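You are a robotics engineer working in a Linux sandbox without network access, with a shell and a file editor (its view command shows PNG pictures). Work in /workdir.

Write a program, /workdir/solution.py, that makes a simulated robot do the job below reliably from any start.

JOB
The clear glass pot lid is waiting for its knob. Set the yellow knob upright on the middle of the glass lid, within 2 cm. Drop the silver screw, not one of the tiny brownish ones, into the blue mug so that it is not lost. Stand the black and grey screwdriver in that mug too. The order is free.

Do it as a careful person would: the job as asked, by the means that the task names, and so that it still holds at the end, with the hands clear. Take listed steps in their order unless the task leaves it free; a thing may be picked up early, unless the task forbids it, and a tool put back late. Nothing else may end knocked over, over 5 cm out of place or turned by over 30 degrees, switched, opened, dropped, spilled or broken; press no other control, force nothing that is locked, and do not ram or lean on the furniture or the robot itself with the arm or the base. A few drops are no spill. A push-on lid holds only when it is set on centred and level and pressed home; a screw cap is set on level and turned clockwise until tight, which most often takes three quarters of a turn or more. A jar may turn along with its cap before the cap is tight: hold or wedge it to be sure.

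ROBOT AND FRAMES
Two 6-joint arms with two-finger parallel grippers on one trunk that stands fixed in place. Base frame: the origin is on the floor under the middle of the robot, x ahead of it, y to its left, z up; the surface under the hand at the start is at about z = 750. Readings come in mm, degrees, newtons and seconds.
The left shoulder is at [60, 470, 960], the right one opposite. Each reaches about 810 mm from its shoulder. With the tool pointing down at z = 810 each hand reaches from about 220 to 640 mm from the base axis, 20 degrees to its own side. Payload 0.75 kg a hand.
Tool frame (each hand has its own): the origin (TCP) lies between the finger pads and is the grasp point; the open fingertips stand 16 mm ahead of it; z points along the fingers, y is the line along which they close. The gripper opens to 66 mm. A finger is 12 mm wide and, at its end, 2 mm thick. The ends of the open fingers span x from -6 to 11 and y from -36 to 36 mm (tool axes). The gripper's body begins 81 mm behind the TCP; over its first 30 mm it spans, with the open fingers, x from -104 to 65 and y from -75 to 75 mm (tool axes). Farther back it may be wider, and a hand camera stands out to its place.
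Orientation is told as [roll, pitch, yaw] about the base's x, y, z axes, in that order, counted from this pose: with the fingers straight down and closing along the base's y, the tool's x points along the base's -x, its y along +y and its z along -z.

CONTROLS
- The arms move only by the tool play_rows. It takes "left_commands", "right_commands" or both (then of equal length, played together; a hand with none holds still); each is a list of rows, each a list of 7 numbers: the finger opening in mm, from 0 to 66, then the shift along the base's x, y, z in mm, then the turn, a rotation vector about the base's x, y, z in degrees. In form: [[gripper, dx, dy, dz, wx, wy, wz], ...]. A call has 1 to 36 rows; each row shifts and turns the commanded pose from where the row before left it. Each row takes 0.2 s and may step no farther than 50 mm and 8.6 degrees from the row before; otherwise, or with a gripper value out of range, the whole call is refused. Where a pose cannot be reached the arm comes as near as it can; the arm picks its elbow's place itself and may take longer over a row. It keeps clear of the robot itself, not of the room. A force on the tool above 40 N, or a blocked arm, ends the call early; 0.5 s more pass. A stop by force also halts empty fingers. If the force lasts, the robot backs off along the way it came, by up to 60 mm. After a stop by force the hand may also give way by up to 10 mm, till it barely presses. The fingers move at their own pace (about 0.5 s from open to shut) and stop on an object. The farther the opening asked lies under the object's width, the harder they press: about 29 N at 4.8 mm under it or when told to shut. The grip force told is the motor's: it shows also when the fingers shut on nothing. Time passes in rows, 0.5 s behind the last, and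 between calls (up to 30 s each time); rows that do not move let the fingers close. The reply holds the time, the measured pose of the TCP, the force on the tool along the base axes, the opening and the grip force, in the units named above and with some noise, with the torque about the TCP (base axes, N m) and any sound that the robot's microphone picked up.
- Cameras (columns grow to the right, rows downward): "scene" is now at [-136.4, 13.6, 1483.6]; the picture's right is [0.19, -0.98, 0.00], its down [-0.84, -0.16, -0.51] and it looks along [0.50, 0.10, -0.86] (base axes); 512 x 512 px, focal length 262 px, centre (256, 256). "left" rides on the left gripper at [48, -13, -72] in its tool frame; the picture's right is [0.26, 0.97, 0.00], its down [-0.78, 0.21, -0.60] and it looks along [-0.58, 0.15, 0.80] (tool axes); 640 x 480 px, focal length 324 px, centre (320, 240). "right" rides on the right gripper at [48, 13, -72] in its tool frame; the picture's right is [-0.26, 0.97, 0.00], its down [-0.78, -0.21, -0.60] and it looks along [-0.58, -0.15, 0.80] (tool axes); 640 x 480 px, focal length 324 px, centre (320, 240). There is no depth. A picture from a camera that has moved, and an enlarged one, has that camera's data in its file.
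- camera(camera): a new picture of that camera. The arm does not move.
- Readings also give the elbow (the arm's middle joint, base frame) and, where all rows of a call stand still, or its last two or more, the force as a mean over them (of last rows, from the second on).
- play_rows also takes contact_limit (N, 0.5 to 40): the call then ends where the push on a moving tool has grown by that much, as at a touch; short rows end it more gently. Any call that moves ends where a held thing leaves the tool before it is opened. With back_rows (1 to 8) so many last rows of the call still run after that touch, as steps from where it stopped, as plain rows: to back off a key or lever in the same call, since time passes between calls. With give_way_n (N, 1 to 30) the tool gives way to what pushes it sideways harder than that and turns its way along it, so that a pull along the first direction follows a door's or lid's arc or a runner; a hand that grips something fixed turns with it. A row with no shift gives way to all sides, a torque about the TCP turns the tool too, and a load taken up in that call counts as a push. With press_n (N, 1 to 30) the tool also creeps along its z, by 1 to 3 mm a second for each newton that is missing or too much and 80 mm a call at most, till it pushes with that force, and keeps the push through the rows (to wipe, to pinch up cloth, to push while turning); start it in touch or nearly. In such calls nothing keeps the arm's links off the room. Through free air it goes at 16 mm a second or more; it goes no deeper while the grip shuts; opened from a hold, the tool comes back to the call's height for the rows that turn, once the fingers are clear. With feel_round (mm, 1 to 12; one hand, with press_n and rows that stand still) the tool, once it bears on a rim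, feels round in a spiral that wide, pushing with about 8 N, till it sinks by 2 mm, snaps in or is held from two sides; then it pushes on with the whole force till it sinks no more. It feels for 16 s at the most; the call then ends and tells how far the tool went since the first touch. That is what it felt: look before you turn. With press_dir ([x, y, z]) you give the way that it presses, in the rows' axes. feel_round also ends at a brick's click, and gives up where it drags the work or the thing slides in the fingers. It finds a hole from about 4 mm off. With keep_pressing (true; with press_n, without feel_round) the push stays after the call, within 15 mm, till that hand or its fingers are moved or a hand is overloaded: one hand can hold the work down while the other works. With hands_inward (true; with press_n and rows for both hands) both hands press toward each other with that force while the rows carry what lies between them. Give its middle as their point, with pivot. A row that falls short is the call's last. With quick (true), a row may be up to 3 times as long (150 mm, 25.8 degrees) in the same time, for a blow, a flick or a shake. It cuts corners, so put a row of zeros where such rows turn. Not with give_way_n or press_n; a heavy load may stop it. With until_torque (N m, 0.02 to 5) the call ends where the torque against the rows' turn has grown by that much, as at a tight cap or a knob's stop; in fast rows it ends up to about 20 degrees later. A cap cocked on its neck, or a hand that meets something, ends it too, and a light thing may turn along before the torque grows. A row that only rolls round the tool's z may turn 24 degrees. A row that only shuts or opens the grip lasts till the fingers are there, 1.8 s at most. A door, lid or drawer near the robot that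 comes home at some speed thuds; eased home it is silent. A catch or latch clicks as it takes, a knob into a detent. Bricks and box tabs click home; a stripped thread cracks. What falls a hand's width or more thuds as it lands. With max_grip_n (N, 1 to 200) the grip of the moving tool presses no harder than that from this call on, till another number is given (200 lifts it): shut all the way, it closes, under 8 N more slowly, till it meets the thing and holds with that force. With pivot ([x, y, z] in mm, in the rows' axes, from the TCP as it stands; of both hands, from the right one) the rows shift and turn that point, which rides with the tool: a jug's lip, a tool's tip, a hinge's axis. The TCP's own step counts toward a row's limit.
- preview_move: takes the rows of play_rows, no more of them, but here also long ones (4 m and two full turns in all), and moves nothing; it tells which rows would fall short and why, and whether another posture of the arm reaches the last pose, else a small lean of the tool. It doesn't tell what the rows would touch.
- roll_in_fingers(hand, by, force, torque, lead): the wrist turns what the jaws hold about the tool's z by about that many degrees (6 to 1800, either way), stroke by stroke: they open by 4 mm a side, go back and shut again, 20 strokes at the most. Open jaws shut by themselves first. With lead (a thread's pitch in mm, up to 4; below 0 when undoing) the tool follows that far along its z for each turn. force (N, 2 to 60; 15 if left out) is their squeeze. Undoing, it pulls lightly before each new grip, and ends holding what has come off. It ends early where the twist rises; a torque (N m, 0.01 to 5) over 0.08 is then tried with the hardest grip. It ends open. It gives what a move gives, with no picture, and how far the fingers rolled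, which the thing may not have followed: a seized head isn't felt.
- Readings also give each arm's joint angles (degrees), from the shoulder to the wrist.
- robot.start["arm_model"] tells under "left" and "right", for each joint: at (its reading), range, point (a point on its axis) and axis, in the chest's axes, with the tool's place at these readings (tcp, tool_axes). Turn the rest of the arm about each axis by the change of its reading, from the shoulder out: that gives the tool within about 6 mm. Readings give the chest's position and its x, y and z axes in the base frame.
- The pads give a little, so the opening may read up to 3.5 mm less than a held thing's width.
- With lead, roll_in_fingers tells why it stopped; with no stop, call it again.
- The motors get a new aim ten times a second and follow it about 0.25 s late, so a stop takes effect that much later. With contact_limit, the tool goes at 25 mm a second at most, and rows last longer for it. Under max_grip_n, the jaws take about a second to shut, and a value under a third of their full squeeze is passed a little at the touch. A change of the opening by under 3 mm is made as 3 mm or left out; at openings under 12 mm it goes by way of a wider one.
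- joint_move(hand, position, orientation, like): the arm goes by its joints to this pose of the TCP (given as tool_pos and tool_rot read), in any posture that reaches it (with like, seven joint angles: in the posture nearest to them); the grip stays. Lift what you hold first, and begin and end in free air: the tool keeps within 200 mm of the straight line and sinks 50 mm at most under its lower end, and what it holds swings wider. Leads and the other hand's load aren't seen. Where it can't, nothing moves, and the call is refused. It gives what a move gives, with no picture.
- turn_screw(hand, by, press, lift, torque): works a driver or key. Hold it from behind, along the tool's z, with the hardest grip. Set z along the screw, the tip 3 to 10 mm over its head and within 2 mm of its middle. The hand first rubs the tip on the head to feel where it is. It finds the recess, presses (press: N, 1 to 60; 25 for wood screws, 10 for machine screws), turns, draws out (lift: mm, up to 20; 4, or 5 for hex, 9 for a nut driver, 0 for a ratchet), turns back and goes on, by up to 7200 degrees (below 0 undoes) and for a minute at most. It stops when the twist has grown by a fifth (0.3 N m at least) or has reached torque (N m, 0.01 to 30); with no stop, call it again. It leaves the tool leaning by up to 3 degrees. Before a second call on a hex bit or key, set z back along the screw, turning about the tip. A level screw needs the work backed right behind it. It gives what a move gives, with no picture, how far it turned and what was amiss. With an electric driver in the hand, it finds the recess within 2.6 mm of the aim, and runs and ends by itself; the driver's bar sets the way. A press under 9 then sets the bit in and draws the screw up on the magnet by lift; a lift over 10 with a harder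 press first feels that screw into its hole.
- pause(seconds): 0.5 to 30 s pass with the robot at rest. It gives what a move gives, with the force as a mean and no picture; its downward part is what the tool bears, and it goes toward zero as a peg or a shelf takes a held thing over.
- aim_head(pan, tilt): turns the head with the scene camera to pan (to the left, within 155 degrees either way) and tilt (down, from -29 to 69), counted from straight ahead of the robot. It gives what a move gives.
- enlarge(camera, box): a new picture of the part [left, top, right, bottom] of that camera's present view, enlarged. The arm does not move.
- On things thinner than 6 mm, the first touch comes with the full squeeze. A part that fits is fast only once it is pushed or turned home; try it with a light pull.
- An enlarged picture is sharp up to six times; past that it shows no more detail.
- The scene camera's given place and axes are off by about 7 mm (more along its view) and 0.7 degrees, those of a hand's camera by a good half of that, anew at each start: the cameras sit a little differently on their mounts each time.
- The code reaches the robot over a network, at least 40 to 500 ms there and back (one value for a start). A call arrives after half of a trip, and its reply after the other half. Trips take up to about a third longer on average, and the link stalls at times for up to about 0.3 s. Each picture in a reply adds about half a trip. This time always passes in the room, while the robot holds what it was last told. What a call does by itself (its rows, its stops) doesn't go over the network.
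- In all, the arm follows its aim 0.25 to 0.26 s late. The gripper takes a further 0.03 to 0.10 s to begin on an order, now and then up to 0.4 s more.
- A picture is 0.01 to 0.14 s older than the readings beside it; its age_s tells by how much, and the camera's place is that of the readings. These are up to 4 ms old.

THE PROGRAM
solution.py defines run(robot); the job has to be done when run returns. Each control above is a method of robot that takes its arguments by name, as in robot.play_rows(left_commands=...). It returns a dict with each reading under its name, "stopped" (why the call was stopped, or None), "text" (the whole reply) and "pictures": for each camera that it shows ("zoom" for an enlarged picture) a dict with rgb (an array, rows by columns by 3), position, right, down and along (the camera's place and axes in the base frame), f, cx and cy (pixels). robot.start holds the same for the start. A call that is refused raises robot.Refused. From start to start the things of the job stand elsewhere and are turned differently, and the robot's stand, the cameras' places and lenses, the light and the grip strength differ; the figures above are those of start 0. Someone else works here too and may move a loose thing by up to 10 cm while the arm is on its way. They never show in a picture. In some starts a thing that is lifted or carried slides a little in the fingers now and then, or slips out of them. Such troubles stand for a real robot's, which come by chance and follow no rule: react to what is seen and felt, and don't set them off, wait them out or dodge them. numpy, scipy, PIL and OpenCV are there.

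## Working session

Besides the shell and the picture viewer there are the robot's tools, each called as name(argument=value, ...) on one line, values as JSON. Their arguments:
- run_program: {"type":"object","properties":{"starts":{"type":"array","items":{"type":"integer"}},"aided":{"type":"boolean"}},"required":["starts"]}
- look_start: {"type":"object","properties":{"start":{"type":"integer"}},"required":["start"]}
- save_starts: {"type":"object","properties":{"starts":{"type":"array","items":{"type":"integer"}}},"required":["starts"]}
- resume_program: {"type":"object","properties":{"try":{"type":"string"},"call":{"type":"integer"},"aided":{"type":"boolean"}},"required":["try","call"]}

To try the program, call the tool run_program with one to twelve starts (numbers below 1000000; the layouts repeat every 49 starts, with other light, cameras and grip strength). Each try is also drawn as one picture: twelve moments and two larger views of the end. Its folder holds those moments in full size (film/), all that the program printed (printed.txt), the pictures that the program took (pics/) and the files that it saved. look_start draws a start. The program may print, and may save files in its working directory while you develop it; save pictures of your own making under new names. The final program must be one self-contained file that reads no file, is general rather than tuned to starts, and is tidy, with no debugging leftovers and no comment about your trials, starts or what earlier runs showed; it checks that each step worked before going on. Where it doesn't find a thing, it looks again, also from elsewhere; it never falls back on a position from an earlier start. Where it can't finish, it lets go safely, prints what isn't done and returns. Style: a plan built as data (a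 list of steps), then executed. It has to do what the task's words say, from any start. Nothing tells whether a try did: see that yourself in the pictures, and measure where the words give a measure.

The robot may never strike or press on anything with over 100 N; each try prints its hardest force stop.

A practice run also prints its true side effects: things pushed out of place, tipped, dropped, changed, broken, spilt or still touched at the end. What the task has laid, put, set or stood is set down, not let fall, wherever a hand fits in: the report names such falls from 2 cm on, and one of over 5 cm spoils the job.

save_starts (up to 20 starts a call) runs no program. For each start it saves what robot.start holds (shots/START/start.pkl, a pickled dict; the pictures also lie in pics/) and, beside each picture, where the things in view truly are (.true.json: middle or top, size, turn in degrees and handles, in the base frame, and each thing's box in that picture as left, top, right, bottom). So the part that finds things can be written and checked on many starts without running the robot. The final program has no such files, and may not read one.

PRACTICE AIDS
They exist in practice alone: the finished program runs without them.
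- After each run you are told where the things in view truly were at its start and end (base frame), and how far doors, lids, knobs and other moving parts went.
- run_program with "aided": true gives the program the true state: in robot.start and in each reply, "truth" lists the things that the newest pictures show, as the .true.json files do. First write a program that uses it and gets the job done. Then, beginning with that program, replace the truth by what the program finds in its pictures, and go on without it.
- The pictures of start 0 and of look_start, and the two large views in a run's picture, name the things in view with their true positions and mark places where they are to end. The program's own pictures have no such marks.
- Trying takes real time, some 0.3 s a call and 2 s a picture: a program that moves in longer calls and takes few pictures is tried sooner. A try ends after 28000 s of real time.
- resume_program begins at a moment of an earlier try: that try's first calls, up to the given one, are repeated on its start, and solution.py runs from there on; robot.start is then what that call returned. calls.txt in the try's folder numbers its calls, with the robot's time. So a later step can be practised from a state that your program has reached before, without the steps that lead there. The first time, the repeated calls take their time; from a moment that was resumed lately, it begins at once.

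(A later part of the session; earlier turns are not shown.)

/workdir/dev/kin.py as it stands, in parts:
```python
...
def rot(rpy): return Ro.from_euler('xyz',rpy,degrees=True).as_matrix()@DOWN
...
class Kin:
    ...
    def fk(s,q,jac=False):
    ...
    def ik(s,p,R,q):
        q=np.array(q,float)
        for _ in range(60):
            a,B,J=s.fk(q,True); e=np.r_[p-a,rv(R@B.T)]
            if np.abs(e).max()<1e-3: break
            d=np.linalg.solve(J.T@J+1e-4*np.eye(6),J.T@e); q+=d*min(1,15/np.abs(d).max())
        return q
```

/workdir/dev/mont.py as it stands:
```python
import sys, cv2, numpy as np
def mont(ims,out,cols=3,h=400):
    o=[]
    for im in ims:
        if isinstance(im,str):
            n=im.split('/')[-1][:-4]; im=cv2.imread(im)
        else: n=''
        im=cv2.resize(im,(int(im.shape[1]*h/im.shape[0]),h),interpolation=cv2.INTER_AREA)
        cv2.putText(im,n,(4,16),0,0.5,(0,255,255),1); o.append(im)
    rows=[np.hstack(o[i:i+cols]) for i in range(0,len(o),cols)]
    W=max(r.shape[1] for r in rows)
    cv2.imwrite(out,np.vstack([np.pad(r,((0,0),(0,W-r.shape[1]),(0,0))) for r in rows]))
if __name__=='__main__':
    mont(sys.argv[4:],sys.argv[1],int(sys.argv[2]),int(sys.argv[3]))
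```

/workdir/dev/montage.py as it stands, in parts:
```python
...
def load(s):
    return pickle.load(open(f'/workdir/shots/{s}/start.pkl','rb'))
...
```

```bash
cd /workdir; cat > dev/fr.py <<'E'
import sys,pickle,cv2,numpy as np
sys.path.insert(0,'/workdir/dev')
from kin import *
from mont import mont
np.set_printoptions(precision=2,suppress=True,linewidth=200)
L=pickle.load(open('/workdir/runs/006_start8/log.pkl','rb'))
K={h:Kin(L[0][2],h) for h in ('left','right')}
line={}; n=0
for t,c,r in L:
    if c:
        h,(p,R)=c; k=K[h]; q=np.array(r[h+'_joint angles'])[k.k]; qc=k.ik(p,R,q); qm=k.ik(np.array(r[h+'_tool_pos']),rot(r[h+'_tool_rot']),q)
        J=k.fk(q,True)[2]; w=np.r_[np.array(r[h+'_force'])*180/np.pi/1000,r[h+'_torque']]; tau=J.T@w
        if t[0]=='j' and t!='jm':
            j=int(t[1]); line.setdefault(t,[]).append((qc[j]-qm[j],tau[j]))
            if len(line[t])==8: a=np.array(line.pop(t)); print(t,'lag',a[:,0],'tau',a[:,1])
        elif t!='go': print(t,h,r[h+'_tool_pos'],'q',q,'q-qm',q-qm,'lag',qc-qm)
ims=[r['pictures'][list(r['pictures'])[0]]['rgb'][...,::-1] for t,c,r in L if t in('fingz66','fingz30','fingz0')]
ims=[(255*(i/255.)**0.6).astype(np.uint8) for i in ims]
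mont(ims,'/workdir/view/a.png',2,400)
ims=[r['pictures'][list(r['pictures'])[0]]['rgb'][...,::-1] for t,c,r in L if t in('side','sz')]
ims=[(255*(i/255.)**0.6).astype(np.uint8) for i in ims]
mont(ims,'/workdir/view/b.png',2,480)
E
python3 dev/fr.py
```

```text
jm left [250.9, 479.0, 997.0] q [ -2.9 -30.3 130.4   0.2  81.2  -3.2] q-qm [ 0.06  0.04  0.03 -0.03 -0.02  0.05] lag [-0.07 -1.18  0.18 -0.24 -0.21  0.17]
jm right [347.9, 0.3, 848.0] q [58.5 47.7 55.9  0.  77.1 -1.3] q-qm [-0.    0.02  0.03 -0.09 -0.01 -0.04] lag [-0.17 -0.45  0.46 -0.09 -0.61 -0.45]
j0 lag [ 0.31 -0.17 -0.12 -0.13 -0.15 -0.17 -0.17  0.27] tau [-0.01  0.41  0.19  0.27 -0.11  0.48  1.07 -0.45]
j1 lag [-0.34 -1.37 -2.34 -3.27 -2.93 -3.02 -3.   -1.09] tau [ 2.87 -0.03  1.36  5.44  2.9   0.82  1.53  0.12]
j2 lag [ 0.22 -0.29 -0.7  -0.72 -0.75 -0.76 -1.12 -0.08] tau [-4.1   0.76  6.62  6.07  3.59  1.52  5.92 -4.7 ]
j3 lag [ 0.01 -0.16 -0.34 -0.3  -0.16 -0.33 -0.3   0.15] tau [ 0.1   0.01 -0.17  0.14 -0.    0.09  0.11 -0.38]
j4 lag [ 0.34 -0.39 -0.31  0.02  0.17 -0.36 -0.3   0.52] tau [ 0.94  3.81  0.92 -1.34 -2.86  3.37  1.95 -1.81]
j5 lag [ 0.37 -0.44 -0.36 -0.23 -0.34 -0.46 -0.31  0.26] tau [-0.05  0.08  0.01  0.02  0.03  0.05  0.07 -0.03]
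creep right [357.2, 13.3, 876.1] q [58.4 45.9 53.9  0.2 75.9 -1.8] q-qm [ 0.03  0.03  0.    0.07 -0.09 -0.01] lag [-0.04 -2.64 -1.58 -0.13  0.51  0.09]
creep right [358.0, 14.4, 879.1] q [58.4 45.7 53.6  0.2 76.1 -1.8] q-qm [ 0.04 -0.03 -0.    0.05  0.07  0.01] lag [-0.03 -2.5  -1.28 -0.15  0.48  0.1 ]
creep right [358.1, 15.1, 881.0] q [58.4 45.6 53.4  0.2 76.1 -1.8] q-qm [ 0.01 -0.04 -0.02  0.05 -0.   -0.02] lag [-0.05 -2.4  -1.1  -0.15  0.4   0.08]
jm right [299.1, -299.9, 892.1] q [ 35.4  -1.4 125.8   0.1  57.4   0. ] q-qm [ 0.03 -0.02 -0.02 -0.02 -0.02  0.03] lag [-0.05 -1.88  0.4  -0.12 -0.32  0.32]
j0 lag [ 0.25 -0.27 -0.29 -0.1  -0.23 -0.24 -0.28  0.21] tau [-0.45  0.35  0.32  0.42  0.42  0.29  0.06 -0.27]
j1 lag [ 0.15 -0.85 -1.84 -1.92 -1.96 -1.86 -1.72  0.31] tau [-1.83 -0.6   0.79  0.18  1.03  0.32  0.52 -1.57]
j2 lag [ 0.41 -0.7  -0.78 -0.65 -0.79 -0.83 -0.81  0.16] tau [-2.34  4.8   5.02  4.92  5.12  5.1   4.82 -3.02]
j3 lag [ 0.05 -0.23 -0.16 -0.44 -0.24 -0.4  -0.21  0.12] tau [ 0.09  0.38  0.04  0.28  0.14  0.31  0.37 -0.17]
j4 lag [ 0.32 -0.48 -0.15 -0.15 -0.46 -0.67 -0.49  0.15] tau [ 0.34  1.85  0.12  0.8   0.68  1.45  0.53 -0.39]
j5 lag [-0.04 -0.39 -0.66 -0.38 -0.26 -0.69 -0.34 -0.02] tau [ 0.01  0.01  0.05  0.04  0.04  0.07  0.07 -0.02]
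creep right [315.6, -288.3, 927.2] q [ 35.4  -5.8 123.3   0.   57.3   0.2] q-qm [-0.03 -0.01  0.03  0.03  0.02 -0.01] lag [-0.11 -1.48 -1.05  0.03 -0.18  0.08]
creep right [316.6, -287.3, 929.0] q [ 35.4  -6.  123.1   0.   57.2   0.2] q-qm [-0.08 -0.06  0.02  0.03 -0.02 -0.06] lag [-0.16 -1.32 -0.86  0.03 -0.12  0.03]
creep right [317.0, -286.7, 930.2] q [ 35.5  -6.1 122.9   0.   57.2   0.3] q-qm [-0.03  0.   -0.13  0.04  0.06 -0.01] lag [-0.21 -1.16 -0.81  0.04 -0.04 -0.03]
jm right [377.9, -184.4, 925.0] q [41.9 17.6 92.5  0.1 70.5  0.2] q-qm [ 0.   -0.06  0.05 -0.01 -0.05 -0.02] lag [ 0.3   0.11 -1.19 -0.11  0.48 -0.07]
j0 lag [ 0.1  -0.33 -0.25 -0.09 -0.27 -0.07 -0.17  0.37] tau [-0.42  0.58 -0.08  0.28  0.48  0.29  0.64 -0.26]
j1 lag [ 0.04 -1.06 -2.07 -2.72 -2.41 -2.35 -2.57 -0.56] tau [-1.08  1.02  2.6   4.04  2.88  1.97  2.34 -0.03]
j2 lag [ 0.22 -0.95 -1.04 -0.98 -0.91 -0.81 -0.8  -0.16] tau [-3.49  3.24  5.38  4.98  4.13  5.71  5.66 -3.7 ]
j3 lag [ 0.27 -0.19 -0.13 -0.17 -0.32 -0.26 -0.4  -0.11] tau [ 0.07  0.07  0.15  0.01  0.24 -0.05  0.09 -0.13]
j4 lag [ 0.2  -0.29 -0.16 -0.06 -0.07 -0.27 -0.12  0.41] tau [ 0.28  0.08 -0.68 -0.54 -0.57  0.82 -0.23 -0.24]
j5 lag [ 0.17 -0.14 -0.56 -0.21 -0.32 -0.33 -0.25  0.36] tau [-0.    0.04  0.03  0.09  0.1   0.07  0.08  0.02]
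creep right [391.7, -169.4, 957.6] q [42.2 16.2 88.2  0.  70.9  0. ] q-qm [ 0.    0.02 -0.07  0.01 -0.   -0.06] lag [-0.   -2.41 -1.01  0.01  0.13  0.09]
creep right [392.6, -168.1, 960.3] q [42.2 16.1 87.9  0.1 70.9  0. ] q-qm [ 0.    0.01 -0.01  0.   -0.07 -0.03] lag [-0.   -2.32 -0.65 -0.1   0.06  0.13]
creep right [393.0, -167.4, 961.7] q [42.2 16.  87.8  0.1 70.9  0. ] q-qm [ 0.01  0.02 -0.01 -0.1   0.03  0.02] lag [ 0.01 -2.21 -0.55 -0.2   0.16  0.18]
jm left [327.4, 204.0, 995.6] q [ 44.9   5.3  95.9  -0.1  80.  -44.7] q-qm [ 0.04  0.05  0.01 -0.07 -0.03 -0.01] lag [ 0.15 -0.02 -0.83 -0.01 -0.27 -0.35]
jm left [328.5, 130.0, 946.8] q [ 36.5   5.4 117.3  55.2  44.  -90.5] q-qm [ 0.05  0.06 -0.09 -0.07  0.06  0.07] lag [-0.09 -1.79  0.04  0.23 -0.28  0.18]
```

View /workdir/view/a.png

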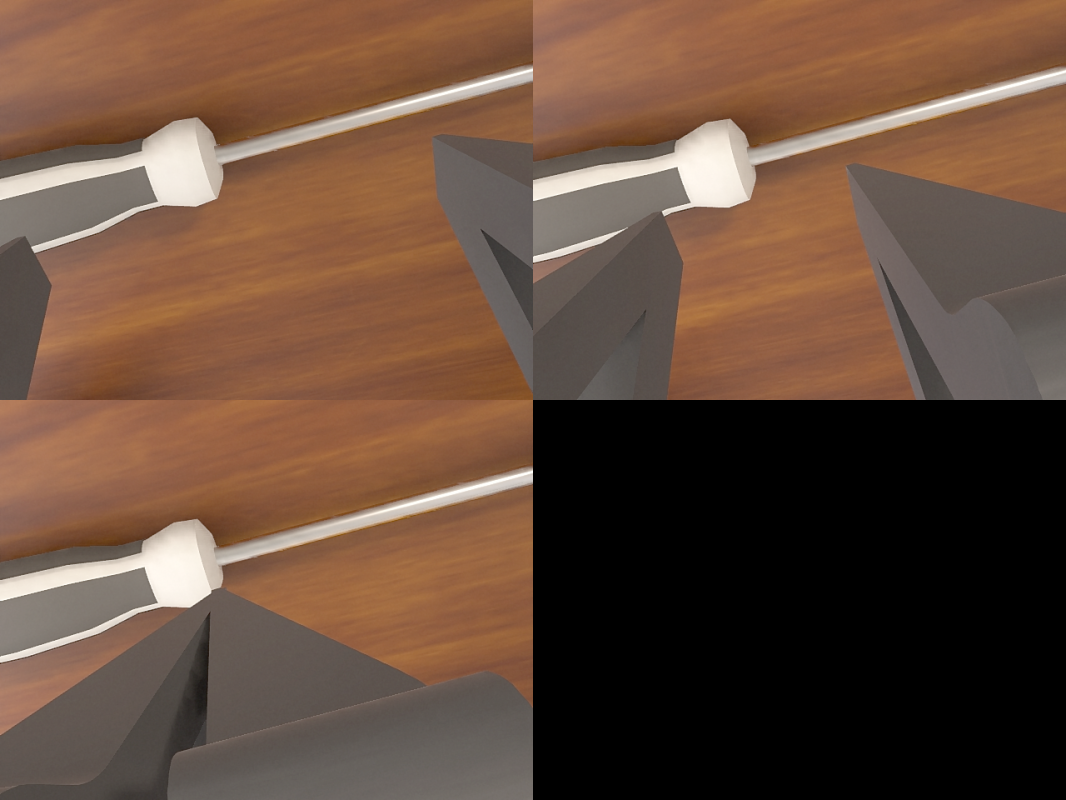

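View /workdir/view/b.png

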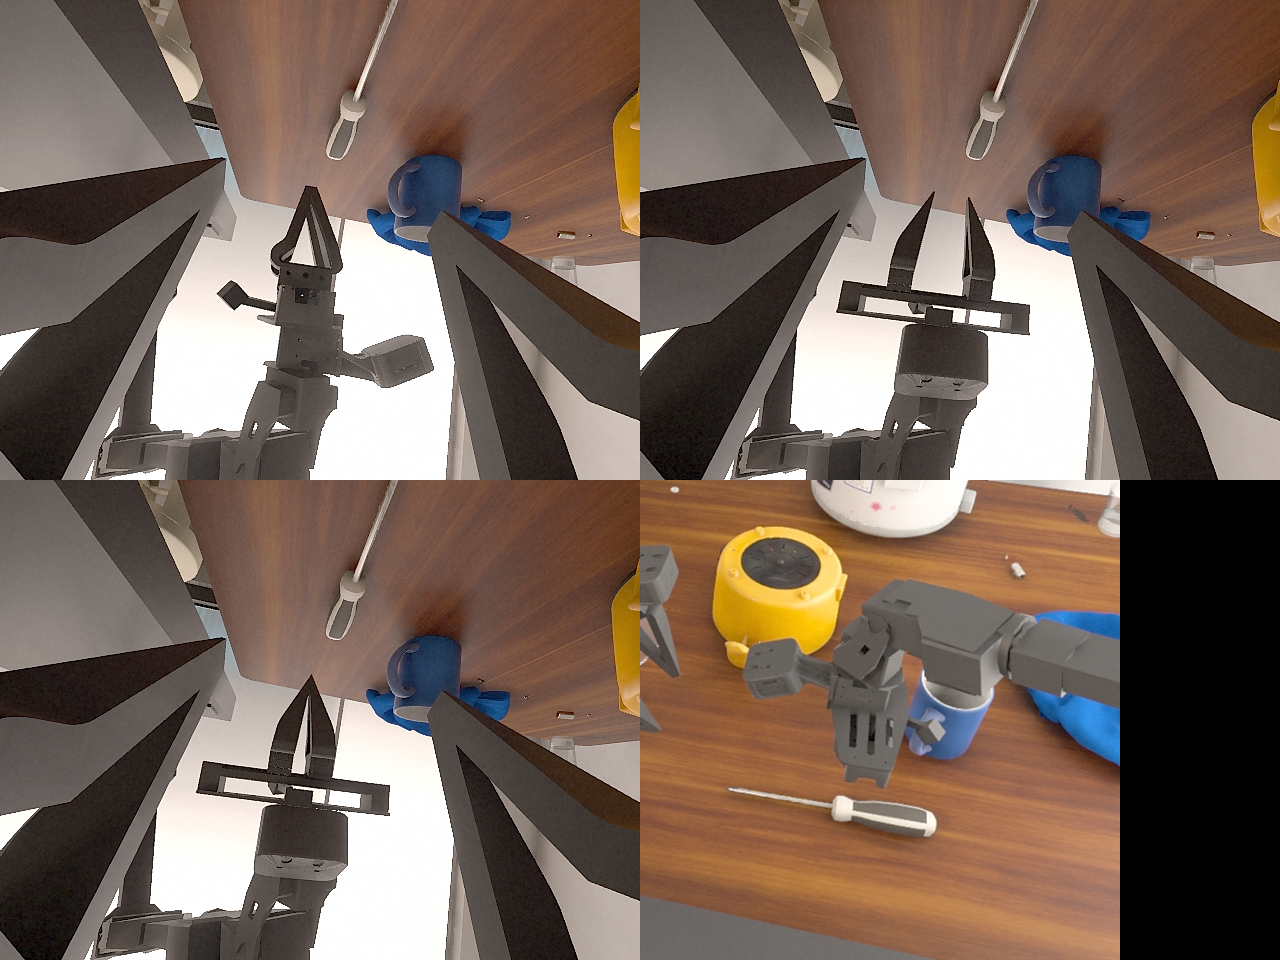

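```bash
cd /workdir; mkdir -p src; cat > src/a_base.py <<'E'
"""Put the knob on the glass lid, and the silver screw and the screwdriver into the mug.

The head camera surveys the bench, the hand cameras guide the last centimetres, and heights are
found by touch. Lengths are in mm and angles in degrees, in the base frame unless said otherwise.
"""
from dataclasses import dataclass, field

import cv2
import numpy as np
from scipy.optimize import least_squares
from scipy.spatial.transform import Rotation

TABLE = 750.0
UP = np.array([0.0, 0.0, 1.0])
FINGERS_DOWN = np.diag([-1.0, 1.0, -1.0])
TIP = 16.0
WIDE = 66.0


class Trouble(Exception):
    """A step did not work; the plan decides whether to try it again."""


# ---------------------------------------------------------------- geometry

def turn(vector):
    return Rotation.from_rotvec(vector, degrees=True).as_matrix()


def turn_vector(matrix):
    return Rotation.from_matrix(matrix).as_rotvec(degrees=True)


def heading(angle):
    return np.array([np.cos(np.radians(angle)), np.sin(np.radians(angle)), 0.0])


def bearing(vector):
    return np.degrees(np.arctan2(vector[1], vector[0]))


def at_height(point, z):
    return np.array([point[0], point[1], z], float)


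def flat_distance(a, b):
    return float(np.hypot(a[0] - b[0], a[1] - b[1]))


def tool_frame(yaw, lean=0.0, toward=None):
    """Fingers down and turned by yaw, then leant so that they point toward a bearing."""
    axis = heading((yaw if toward is None else toward) - 90)
    return turn(lean * axis) @ turn(yaw * UP) @ FINGERS_DOWN

E
cat > src/b_arm.py <<'E'

# ---------------------------------------------------------------- arms

class Chain:
    """Kinematics of one arm, from the model that the robot gives at the start."""

    MOVING = [0, 1, 3, 4, 5, 6]
    MIN_ELBOW = 30.0

    def __init__(self, start, name):
        model = start["arm_model"][name]
        chest = np.array(start["chest position"])
        self.home = np.array(model["at"])[self.MOVING]
        self.points = np.array(model["point"])[self.MOVING] + chest
        self.axes = np.array(model["axis"])[self.MOVING]
        self.axes /= np.linalg.norm(self.axes, axis=1, keepdims=True)
        self.low, self.high = np.array(model["range"])[self.MOVING].T + [[4.0], [-4.0]]
        self.low[2] = self.MIN_ELBOW
        self.tcp = np.array(model["tcp"]) + chest
        self.frame = Rotation.from_matrix(np.array(model["tool_axes"]).T).as_matrix()
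        self.shoulder = self.points[1]

    def links(self, joints):
        """The tool's pose, and each joint's axis and a point on it."""
        rot, shift, axes, points = np.eye(3), np.zeros(3), [], []
        for axis, point, step in zip(self.axes, self.points, turn(self.axes * (joints - self.home)[:, None])):
            axes.append(rot @ axis)
            points.append(rot @ point + shift)
            shift = shift + rot @ (point - step @ point)
            rot = rot @ step
        return rot @ self.tcp + shift, rot @ self.frame, np.array(axes), np.array(points)

    def pose(self, joints):
        return self.links(joints)[:2]

    def solve(self, pos, rot, seed):
        """The joint angles near the seed that give this pose, or None."""
        joints = np.array(seed, float)
        for _ in range(40):
            p, r, axes, points = self.links(joints)
            error = np.r_[pos - p, 3 * turn_vector(rot @ r.T)]
            if np.abs(error).max() < 0.03:
                return joints
            jac = np.vstack([np.radians(np.cross(axes, p - points)).T, 3 * axes.T])
            step = np.linalg.solve(jac.T @ jac + 1e-3 * np.eye(6), jac.T @ error)
            joints += step * min(1.0, 25 / np.abs(step).max())
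        return None

    def posture(self, pos, rot):
        """Elbow-up joint angles within the limits for this pose, or None."""
        wrist = pos - rot[:, 2] * np.linalg.norm(self.tcp - self.points[4])
        if np.linalg.norm(wrist - self.shoulder) > 600:
            return None
        azimuth = bearing(wrist - self.shoulder)
        seed = np.array([azimuth * self.axes[0, 2], 15, 90, 0, 70, 0])
        twist = turn_vector(self.pose(seed)[1].T @ rot)[2]
        seed[5] = twist * np.sign(self.axes[5] @ self.frame[:, 2])
        joints = self.solve(pos, rot, seed)
        if joints is None:
            return None
        joints = (joints + 180) % 360 - 180
        return joints if self.allows(joints) else None

    def allows(self, joints):
        return bool(np.all(joints > self.low) and np.all(joints < self.high))


class Arm:
    """One arm. Its joints are soft, so every command leads each joint by its friction and sag."""

    FRICTION = np.array([0.23, 1.15, 0.55, 0.2, 0.33, 0.33])

    def __init__(self, robot, name):
        self.robot, self.name = robot, name
        self.chain = Chain(robot.start, name)
        self.lead = {1: self.FRICTION.copy(), -1: -self.FRICTION}
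        self.aim = None
        self.grip = WIDE
        self.read(robot.start)

    def read(self, reply):
        self.pos = np.array(reply[self.name + "_tool_pos"])
        angles = reply[self.name + "_tool_rot"]
        self.rot = Rotation.from_euler("xyz", angles, degrees=True).as_matrix() @ FINGERS_DOWN
        self.width = reply[self.name + "_width"]
        read = np.array(reply[self.name + "_joint angles"])[Chain.MOVING]
        fine = self.chain.solve(self.pos, self.rot, read)
        self.joints = fine if fine is not None and np.abs(fine - read).max() < 0.5 else read

    def command_for(self, joints, way):
        """The pose to command so that joints moving this way (-1 to 1 each) stop at these angles."""
        reach = flat_distance(self.chain.pose(joints)[0], self.chain.shoulder)
        sag = np.array([0, -0.003 * reach, -0.25, 0, 0, 0])
        lead = (self.lead[1] * (1 + way) + self.lead[-1] * (1 - way)) / 2
        return self.chain.pose(joints + sag + lead)

    def anchor(self):
        """Make the commanded pose known; it is unknown at the start and after a stop."""
        pos, rot = self.command_for(self.joints, np.zeros(6))
        angles = Rotation.from_matrix(rot @ FINGERS_DOWN).as_euler("xyz", degrees=True)
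        self.read(self.robot.joint_move(hand=self.name, position=pos.tolist(), orientation=angles.tolist(),
                                        like=np.insert(self.joints, 2, 0).tolist()))
        self.aim = pos, rot

    def play(self, poses, **options):
        """Command these poses in turn."""
        rows, (pos, rot) = [], self.aim
        for next_pos, next_rot in poses:
            shift, spin = next_pos - pos, turn_vector(next_rot @ rot.T)
            parts = int(max(np.linalg.norm(shift) / 49, np.linalg.norm(spin) / 8.4)) + 1
            rows += [np.r_[self.grip, shift / parts, spin / parts].tolist()] * parts
            pos, rot = next_pos, next_rot
        self.aim = None
        for first in range(0, len(rows), 36):
            reply = self.robot.play_rows(**{self.name + "_commands": rows[first:first + 36]}, **options)
            self.read(reply)
            if reply["stopped"]:
                raise Trouble(f"the {self.name} arm was stopped: {reply['stopped']}")
        self.aim = pos, rot

    def follow(self, track, learn=True):
        """Move along a track of joint angles, and ease off at its end so that nothing creeps."""
        if self.aim is None:
            self.anchor()
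        poses, way, before = [], np.zeros(6), self.joints
        for joints in track:
            moved = np.abs(joints - before) > 0.04
            way = np.where(moved, np.sign(joints - before), way)
            before = np.where(moved, joints, before)
            poses.append(self.command_for(joints, way))
        self.play(poses + [poses[-1], self.command_for(track[-1], np.zeros(6))])
        if learn:
            miss = np.clip(track[-1] - self.joints, -0.6, 0.6)
            for sign in (1, -1):
                self.lead[sign] += 0.6 * miss * (way == sign)

    def line(self, pos, rot, pace):
        """The joint track of a straight move that starts and ends softly."""
        shift, spin = pos - self.pos, turn_vector(rot @ self.rot.T)
        count = int(1.5 * max(np.linalg.norm(shift) / pace, np.linalg.norm(spin) / 7)) + 1
        track, joints = [], self.joints
        for part in (1 - np.cos(np.linspace(0, np.pi, count + 1)[1:])) / 2:
            joints = self.chain.solve(self.pos + part * shift, turn(part * spin) @ self.rot, joints)
            if joints is None:
                raise Trouble(f"the {self.name} arm cannot follow a line to {pos.round()}")
            track.append(joints)
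        return track

    def go(self, pos, rot=None, pace=30.0, within=None):
        """Move straight to a pose; with `within`, correct until the TCP is that near to it."""
        rot = self.rot if rot is None else rot
        for _ in range(6):
            self.follow(self.line(pos, rot, pace))
            if within is None or np.linalg.norm(self.pos - pos) < within:
                break

    def set_grip(self, opening, **options):
        if self.aim is None:
            self.anchor()
        self.grip = float(opening)
        self.play([self.aim] * 3, **options)
E
cat > dev/t1.py <<'E'

import pickle
def run(robot):
    np.set_printoptions(precision=1,suppress=True,linewidth=200)
    L,R=Arm(robot,'left'),Arm(robot,'right')
    rng=np.random.default_rng(0)
    L.go(np.array([250,480,1000.]),tool_frame(0)); print(L.pos)
    for A,P,yaw in [(R,[330,20,0],60),(R,[330,-330,0],40),(L,[300,330,0],-30)]:
        P=np.array(P,float); F=tool_frame(yaw)
        if A is L: R.go(np.array([250,-480,1000.]),tool_frame(0))
        for z in (950,880,820):
            A.go(at_height(P,z),F); print('to',z,A.pos-at_height(P,z),turn_vector(A.rot@F.T))
        for k in range(8):
            T=at_height(P,820)+rng.normal(size=3)*4; s=str(T-A.pos)
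            for i in range(3):
                A.go(T,F,pace=10); s+=' -> '+str(A.pos-T)
            print(s)
        p=A.pos.copy(); A.read(robot.pause(seconds=3)); print('creep',A.pos-p,A.lead)
        A.go(at_height(P,780),F,within=1); A.set_grip(30)
        for z in range(777,750,-3):
            A.follow(A.line(at_height(P,z),F,5),learn=False); print('touch',z,A.pos-at_height(P,z), A.pos[2])
        A.go(at_height(P,950),F)
E
cat src/a_base.py src/b_arm.py dev/t1.py > solution.py
```

```text
(no output)
```

run_program(starts=[3], aided=true)

```text
start 3: the program crashed; ended at 132 s after 82 calls; force stops 1, the hardest at 40 N; side effects: none; picture: runs/007_start3/film.png
truly, at the start (base frame, mm): lid knob middle [421.0, 326.0, 762.0], turned -41.0 degrees; glass lid middle [634.0, 225.0, 761.0], turned 131.0 degrees; silver screw middle [418.0, 159.0, 757.0], turned -1.0 degrees; mug middle [575.0, -176.0, 797.0], turned 173.0 degrees; cross-head screwdriver middle [400.0, -102.0, 762.0], turned 0.0 degrees; round base cover middle [691.0, -8.0, 848.0], turned -90.0 degrees; electric pot middle [660.0, -9.0, 802.0], turned -90.0 degrees
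truly, at the end (base frame, mm): lid knob middle [421.0, 326.0, 762.0], turned -41.0 degrees; glass lid middle [634.0, 225.0, 761.0], turned 131.0 degrees; silver screw middle [418.0, 159.0, 757.0], turned -1.0 degrees; mug middle [575.0, -176.0, 797.0], turned 173.0 degrees; cross-head screwdriver middle [400.0, -102.0, 762.0], turned 0.0 degrees; microfibre cloth middle [646.0, -430.0, 772.0], its own corners [[676.0, -342.0, 753.0], [758.0, -510.0, 757.0], [616.0, -511.0, 759.0], [588.0, -350.0, 753.0]], 38% lying open; power bank middle [566.0, 579.0, 762.0], turned -85.0 degrees
truly, parts that move: pot switch turns from -12 (shut) to 12 (open) degrees: -12 at the start, -12 to -12 on the way, -12 at the end
-0.8 -2.  -2.5]
[ 4.7 -4.9  4.4] -> [-0.2 -1.9 -3.6] -> [-0.3 -1.1 -2.4] -> [1.  2.  4.7]
creep [0.3 0.1 0.3] {1: array([ 0.2,  1.3, -0.4,  0.1,  0. ,  0.2]), -1: array([-0.2, -1.3, -0.5, -0.2,  0.3, -0.3])}
touch 777 [0.8 0.7 2.2] 779.2
touch 774 [1.1 1.2 1. ] 775.0
touch 771 [1.4 2.  1.3] 772.3
touch 768 [0.7 0.5 1.8] 769.8
touch 765 [1.3 0.  0.6] 765.6
touch 762 [ 0.4 -0.5  1.7] 763.7
touch 759 [1.8 2.9 6.7] 765.7
touch 756 [2.2 2.3 7.3] 763.3
touch 753 [ 2.3  3.  11.1] 764.1
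to 950 [1.6 0.8 4.1] [ 0.4 -0.6  0.4]
to 880 [-1.   0.  -1.5] [-0.4  0.5 -0.1]
to 820 [ 1.3  0.6 -0.4] [-0.1  0.2 -0. ]
[ 2.3 -0.2 -2.6] -> [-0.1  1.  -1. ] -> [ 0.9  0.5 -0.3] -> [ 0.9  0.2 -0.2]
[-8.2 -2.4  4.1] -> [2.8 0.1 1. ] -> [-0.8 -1.3 -0.1] -> [ 1.9 -0.1  0.6]
[-2.2  1.1 -2.1] -> [-1.  -0.4 -0.4] -> [ 0.3 -0.3  0.1] -> [ 0.5 -0.1  0.1]
[5.7 1.8 1.9] -> [ 0.7 -0.3  0.7] -> [-1.6 -0.7 -1. ] -> [0.5 0.4 1. ]
[-5.3 -1.8  0.7] -> [0.1 1.3 0.4] -> [0.6 0.2 0.5] -> [ 0.   0.1 -0.2]
[ 8.6 -4.6  3.2] -> [-1.1  0.3 -0.5] -> [ 0.2 -0.2  0. ] -> [ 0.2 -0.2  0. ]
[-0.8  8.3 -5. ] -> [-0.4 -0.  -1. ] -> [0.2 0.3 0.7] -> [ 0.  -0.6 -0.7]
[-6.7  3.3  7.4] -> [ 0.4  0.2 -0.4] -> [-0.4 -0.4 -0.1] -> [-0.3 -1.5  0.2]
creep [0.4 0.4 0.4] {1: array([0. , 0.8, 0.3, 0.1, 0.3, 0.1]), -1: array([-0.2, -1. , -0.4,  0. , -0.1, -0.4])}
touch 777 [ 0.5  0.1 -1.3] 775.7
touch 774 [-0.2  0.1 -1.6] 772.4
touch 771 [ 0.3 -0.1 -0.4] 770.6
touch 768 [-0.1 -0.5 -0.1] 767.9
touch 765 [0.9 0.1 1. ] 766.0
touch 762 [1.5 0.6 3.8] 765.8
touch 759 [1.8 0.4 6.7] 765.7
Traceback (most recent call last):
  File "solution.py", line 236, in run
    A.follow(A.line(at_height(P,z),F,5),learn=False); print('touch',z,A.pos-at_height(P,z), A.pos[2])
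    ~~~~~~~~^^^^^^^^^^^^^^^^^^^^^^^^^^^^^^^^^^^^^^^^
  File "solution.py", line 185, in follow
    self.play(poses + [poses[-1], self.command_for(track[-1], np.zeros(6))])
    ~~~~~~~~~^^^^^^^^^^^^^^^^^^^^^^^^^^^^^^^^^^^^^^^^^^^^^^^^^^^^^^^^^^^^^^^
  File "solution.py", line 172, in play
    raise Trouble(f"the {self.name} arm was stopped: {reply['stopped']}")
<run_path>.Trouble: the right arm was stopped: stopped in row 5 (right hand): the force on the tool passed its limit at 40 N (the readings are from after the stop); the commanded pose is now the measured one
```

```bash
cd /workdir; cat $(ls -d runs/* | tail -1)/printed.txt
```

```text
[ 249.1  479.6 1002.2]
to 950 [-2.1  0.8  4.4] [ 0.1 -0.   0.3]
to 880 [ 0.1 -2.1 -1.6] [-0.1 -0.  -0.4]
to 820 [ 0.1 -2.1  1.4] [-0.2  0.1  0.1]
[0.4 1.6 1.2] -> [-1.3 -1.3 -2.6] -> [ 0.8 -1.7 -2.4] -> [ 0.9 -1.5 -0.5]
[-1.  -0.1 -0.7] -> [ 1.   0.  -0.4] -> [-0.1 -0.3  0.4] -> [-0.1  2.2  0.2]
[ 4.9  3.7 -4.4] -> [-1.1  1.6  0.6] -> [0.1 1.4 2.3] -> [0.3 1.2 1. ]
[-10.6  -7.5   2. ] -> [-1.4 -1.7 -3.6] -> [ 1.3 -1.6 -1.5] -> [-0.1 -1.5 -1.4]
[-4.1  3.1 -3.8] -> [-0.7 -0.4 -1.2] -> [2.2 1.1 1.8] -> [0.1 0.6 1.3]
[ 6.3 -1.9  2.4] -> [-1.   1.4 -0.4] -> [ 0.  -0.9 -2.3] -> [-0.1  1.7  1.5]
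[ 4.6  4.7 -0.7] -> [-0.7  0.8  0.6] -> [-0.6 -0.5 -0.6] -> [-0.8 -2.  -2.5]
[ 4.7 -4.9  4.4] -> [-0.2 -1.9 -3.6] -> [-0.3 -1.1 -2.4] -> [1.  2.  4.7]
creep [0.3 0.1 0.3] {1: array([ 0.2,  1.3, -0.4,  0.1,  0. ,  0.2]), -1: array([-0.2, -1.3, -0.5, -0.2,  0.3, -0.3])}
touch 777 [0.8 0.7 2.2] 779.2
touch 774 [1.1 1.2 1. ] 775.0
touch 771 [1.4 2.  1.3] 772.3
touch 768 [0.7 0.5 1.8] 769.8
touch 765 [1.3 0.  0.6] 765.6
touch 762 [ 0.4 -0.5  1.7] 763.7
touch 759 [1.8 2.9 6.7] 765.7
touch 756 [2.2 2.3 7.3] 763.3
touch 753 [ 2.3  3.  11.1] 764.1
to 950 [1.6 0.8 4.1] [ 0.4 -0.6  0.4]
to 880 [-1.   0.  -1.5] [-0.4  0.5 -0.1]
to 820 [ 1.3  0.6 -0.4] [-0.1  0.2 -0. ]
[ 2.3 -0.2 -2.6] -> [-0.1  1.  -1. ] -> [ 0.9  0.5 -0.3] -> [ 0.9  0.2 -0.2]
[-8.2 -2.4  4.1] -> [2.8 0.1 1. ] -> [-0.8 -1.3 -0.1] -> [ 1.9 -0.1  0.6]
[-2.2  1.1 -2.1] -> [-1.  -0.4 -0.4] -> [ 0.3 -0.3  0.1] -> [ 0.5 -0.1  0.1]
[5.7 1.8 1.9] -> [ 0.7 -0.3  0.7] -> [-1.6 -0.7 -1. ] -> [0.5 0.4 1. ]
[-5.3 -1.8  0.7] -> [0.1 1.3 0.4] -> [0.6 0.2 0.5] -> [ 0.   0.1 -0.2]
[ 8.6 -4.6  3.2] -> [-1.1  0.3 -0.5] -> [ 0.2 -0.2  0. ] -> [ 0.2 -0.2  0. ]
[-0.8  8.3 -5. ] -> [-0.4 -0.  -1. ] -> [0.2 0.3 0.7] -> [ 0.  -0.6 -0.7]
[-6.7  3.3  7.4] -> [ 0.4  0.2 -0.4] -> [-0.4 -0.4 -0.1] -> [-0.3 -1.5  0.2]
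creep [0.4 0.4 0.4] {1: array([0. , 0.8, 0.3, 0.1, 0.3, 0.1]), -1: array([-0.2, -1. , -0.4,  0. , -0.1, -0.4])}
touch 777 [ 0.5  0.1 -1.3] 775.7
touch 774 [-0.2  0.1 -1.6] 772.4
touch 771 [ 0.3 -0.1 -0.4] 770.6
touch 768 [-0.1 -0.5 -0.1] 767.9
touch 765 [0.9 0.1 1. ] 766.0
touch 762 [1.5 0.6 3.8] 765.8
touch 759 [1.8 0.4 6.7] 765.7
Traceback (most recent call last):
  File "solution.py", line 236, in run
    A.follow(A.line(at_height(P,z),F,5),learn=False); print('touch',z,A.pos-at_height(P,z), A.pos[2])
    ~~~~~~~~^^^^^^^^^^^^^^^^^^^^^^^^^^^^^^^^^^^^^^^^
  File "solution.py", line 185, in follow
    self.play(poses + [poses[-1], self.command_for(track[-1], np.zeros(6))])
    ~~~~~~~~~^^^^^^^^^^^^^^^^^^^^^^^^^^^^^^^^^^^^^^^^^^^^^^^^^^^^^^^^^^^^^^^
  File "solution.py", line 172, in play
    raise Trouble(f"the {self.name} arm was stopped: {reply['stopped']}")
<run_path>.Trouble: the right arm was stopped: stopped in row 5 (right hand): the force on the tool passed its limit at 40 N (the readings are from after the stop); the commanded pose is now the measured one
```

```bash
cd /workdir; cat > dev/fr.py <<'E'
import sys,pickle,cv2,numpy as np
sys.path.insert(0,'/workdir/dev')
from kin import *
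np.set_printoptions(precision=2,suppress=True,linewidth=200,floatmode='fixed',sign=' ')
L=pickle.load(open('/workdir/runs/006_start8/log.pkl','rb'))
K={h:Kin(L[0][2],h) for h in ('left','right')}
n=0
for t,c,r in L:
    if c and c[0]=='right':
        h,(p,R)=c; k=K[h]; q=np.array(r[h+'_joint angles'])[k.k]; qc=k.ik(p,R,q); qm=k.ik(np.array(r[h+'_tool_pos']),rot(r[h+'_tool_rot']),q)
        if t=='jm':
            q0=qc; n+=1
            if n>1: break
        if t in('jm','j0','j1','j2','j4'): print(t,'cmd',(qc-q0)[[0,1,2,4]],'q',(qm-q0)[[0,1,2,4]],r[h+'_force'],r[h+'_torque'])
E
python3 dev/fr.py
```

```text
jm cmd [ 0.00  0.00  0.00  0.00] q [ 0.17  0.45 -0.46  0.61] [2.7, 5.7, 6.4] [-0.27, 0.22, -0.05]
j0 cmd [ 2.00 -0.00  0.00 -0.00] q [ 1.69  0.40  0.46 -0.26] [0.9, 1.6, 3.8] [-0.17, 0.07, -0.02]
j0 cmd [ 1.50 -0.00  0.00 -0.00] q [ 1.67  0.46  0.43 -0.18] [4.3, 9.1, 4.6] [-0.23, 0.17, -0.04]
j0 cmd [ 1.00 -0.00  0.00 -0.00] q [ 1.12  0.44  0.51 -0.25] [-7.6, -12.0, 1.1] [0.21, -0.06, -0.06]
j0 cmd [ 0.50 -0.00  0.00 -0.00] q [ 0.63  0.47  0.46 -0.23] [-8.7, -13.5, 1.2] [0.21, -0.12, -0.01]
j0 cmd [ 0.00 -0.00  0.00 -0.00] q [ 0.15  0.54  0.36 -0.09] [-7.6, -12.6, 0.9] [0.29, -0.15, -0.05]
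j0 cmd [-0.50 -0.00  0.00 -0.00] q [-0.33  0.54  0.32  0.14] [-10.7, -15.4, 0.2] [0.22, -0.11, -0.02]
j0 cmd [-1.00 -0.00  0.00 -0.00] q [-0.83  0.54  0.47 -0.21] [3.8, 9.5, 4.0] [-0.29, 0.16, 0.03]
j0 cmd [-0.00 -0.00  0.00 -0.00] q [-0.27  0.61  0.44 -0.15] [-9.7, -17.2, -0.6] [0.28, -0.17, 0.02]
j1 cmd [-0.00  4.00  0.00 -0.00] q [-0.13  4.34  0.40  0.07] [-12.5, -21.1, 1.0] [0.3, -0.19, 0.03]
j1 cmd [-0.00  3.00  0.00 -0.00] q [-0.12  4.37  0.44 -0.00] [1.3, 2.8, -0.1] [-0.33, 0.2, -0.01]
j1 cmd [ 0.00  2.00  0.00 -0.00] q [-0.11  4.34  0.46  0.01] [4.2, 7.9, -4.4] [-0.29, 0.21, 0.01]
j1 cmd [ 0.00  1.00  0.00 -0.00] q [-0.14  4.27  0.39  0.24] [-0.7, -3.1, -9.9] [0.32, -0.17, 0.03]
j1 cmd [ 0.00 -0.00  0.00 -0.00] q [-0.09  2.93  0.20 -0.04] [3.5, 4.8, -7.3] [0.21, -0.14, 0.02]
j1 cmd [ 0.00 -1.00  0.00 -0.00] q [-0.09  2.02  0.16  0.22] [9.1, 13.7, -5.2] [-0.13, 0.04, -0.01]
j1 cmd [ 0.00 -2.00  0.00 -0.00] q [-0.09  1.00  0.23  0.18] [7.8, 11.2, -6.1] [0.15, -0.08, 0.04]
j1 cmd [-0.00 -0.00  0.00 -0.00] q [-0.10  1.09  0.10  0.01] [-2.0, -2.1, 0.4] [0.02, 0.02, -0.03]
j2 cmd [-0.00 -0.00  4.00 -0.00] q [-0.08  1.03  3.78 -0.10] [6.3, 10.3, 3.4] [-0.28, 0.22, 0.0]
j2 cmd [ 0.00 -0.00  3.00 -0.00] q [-0.07  1.11  3.29 -0.10] [-1.3, -3.2, 0.8] [0.02, 0.0, -0.01]
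j2 cmd [ 0.00 -0.00  2.00 -0.00] q [-0.04  1.05  2.70 -0.05] [-12.2, -19.2, -1.6] [0.32, -0.21, -0.03]
j2 cmd [ 0.00 -0.00  1.00 -0.00] q [-0.03  1.09  1.72 -0.21] [-10.2, -17.5, -2.0] [0.22, -0.11, 0.04]
j2 cmd [ 0.00 -0.00  0.00 -0.00] q [-0.04  1.06  0.75  0.09] [-6.5, -10.1, -0.5] [-0.07, 0.07, -0.02]
j2 cmd [ 0.00 -0.00 -1.00 -0.00] q [-0.00  1.03 -0.24  0.01] [-2.8, -3.8, 0.4] [-0.29, 0.2, 0.01]
j2 cmd [ 0.00 -0.00 -2.00 -0.00] q [-0.02  1.11 -0.88 -0.02] [-10.0, -15.4, -2.8] [-0.09, 0.09, -0.05]
j2 cmd [ 0.00 -0.00  0.00 -0.00] q [-0.01  1.03  0.08 -0.11] [6.7, 12.3, 2.4] [0.16, -0.05, 0.02]
j4 cmd [-0.00 -0.00  0.00  4.00] q [ 0.00  1.12  0.42  3.66] [-3.3, -5.3, -1.1] [0.28, -0.08, 0.0]
j4 cmd [-0.00 -0.00  0.00  3.00] q [ 0.00  1.09  0.22  3.39] [-8.3, -17.3, -0.2] [0.0, 0.02, 0.0]
j4 cmd [-0.00 -0.00  0.00  2.00] q [-0.01  1.15  0.15  2.31] [-1.0, -2.5, 1.9] [-0.31, 0.2, 0.01]
j4 cmd [-0.00 -0.00  0.00  1.00] q [-0.02  1.10  0.33  0.97] [4.9, 5.9, 1.7] [-0.11, 0.12, 0.01]
j4 cmd [ 0.00 -0.00  0.00 -0.00] q [ 0.03  1.12  0.35 -0.17] [9.3, 13.2, 2.2] [-0.29, 0.19, 0.01]
j4 cmd [-0.00 -0.00  0.00 -1.00] q [-0.00  1.18  0.36 -0.64] [-8.2, -13.9, -0.9] [-0.14, 0.07, 0.01]
j4 cmd [-0.00 -0.00  0.00 -2.00] q [-0.00  1.15  0.36 -1.70] [-3.8, -7.5, 0.9] [-0.22, 0.17, -0.02]
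j4 cmd [ 0.00 -0.00  0.00 -0.00] q [ 0.03  1.12  0.41 -0.52] [3.6, 6.1, -0.2] [0.35, -0.18, -0.04]
```

```bash
cd /workdir; cat > dev/t1.py <<'E'

import pickle
def run(robot):
    np.set_printoptions(precision=2,suppress=True,linewidth=200,floatmode='fixed',sign=' ')
    L,R=Arm(robot,'left'),Arm(robot,'right')
    L.go(np.array([250,480,1000.]),tool_frame(0))
    A=R
    for P,yaw in [([330,20,830],60),([300,-300,830],35)]:
        A.go(at_height(P,950),tool_frame(yaw)); A.go(np.array(P,float),tool_frame(yaw))
        q0=A.joints.copy()
        for j,d in [(2,2),(2,0),(1,3),(1,1.5),(1,-2),(1,-0.5)]:
            q=q0.copy(); q[1]-=1.3; q[j]+=d
            A.play([A.chain.pose(q)]); S=[A.joints-q]; Pp=[A.pos]
            for k in range(6):
                A.read(robot.pause(seconds=0.5)); S.append(A.joints-q); Pp.append(A.pos)
            S=np.array(S); Pp=np.array(Pp)-Pp[-1]
            print(j,d,'sh',S[:,1],'el',S[:,2],'wr',S[:,4],'dev',np.abs(Pp).max(0))
        A.go(at_height(P,950),tool_frame(yaw))
E
cat src/a_base.py src/b_arm.py dev/t1.py > solution.py
```

```text
(no output)
```

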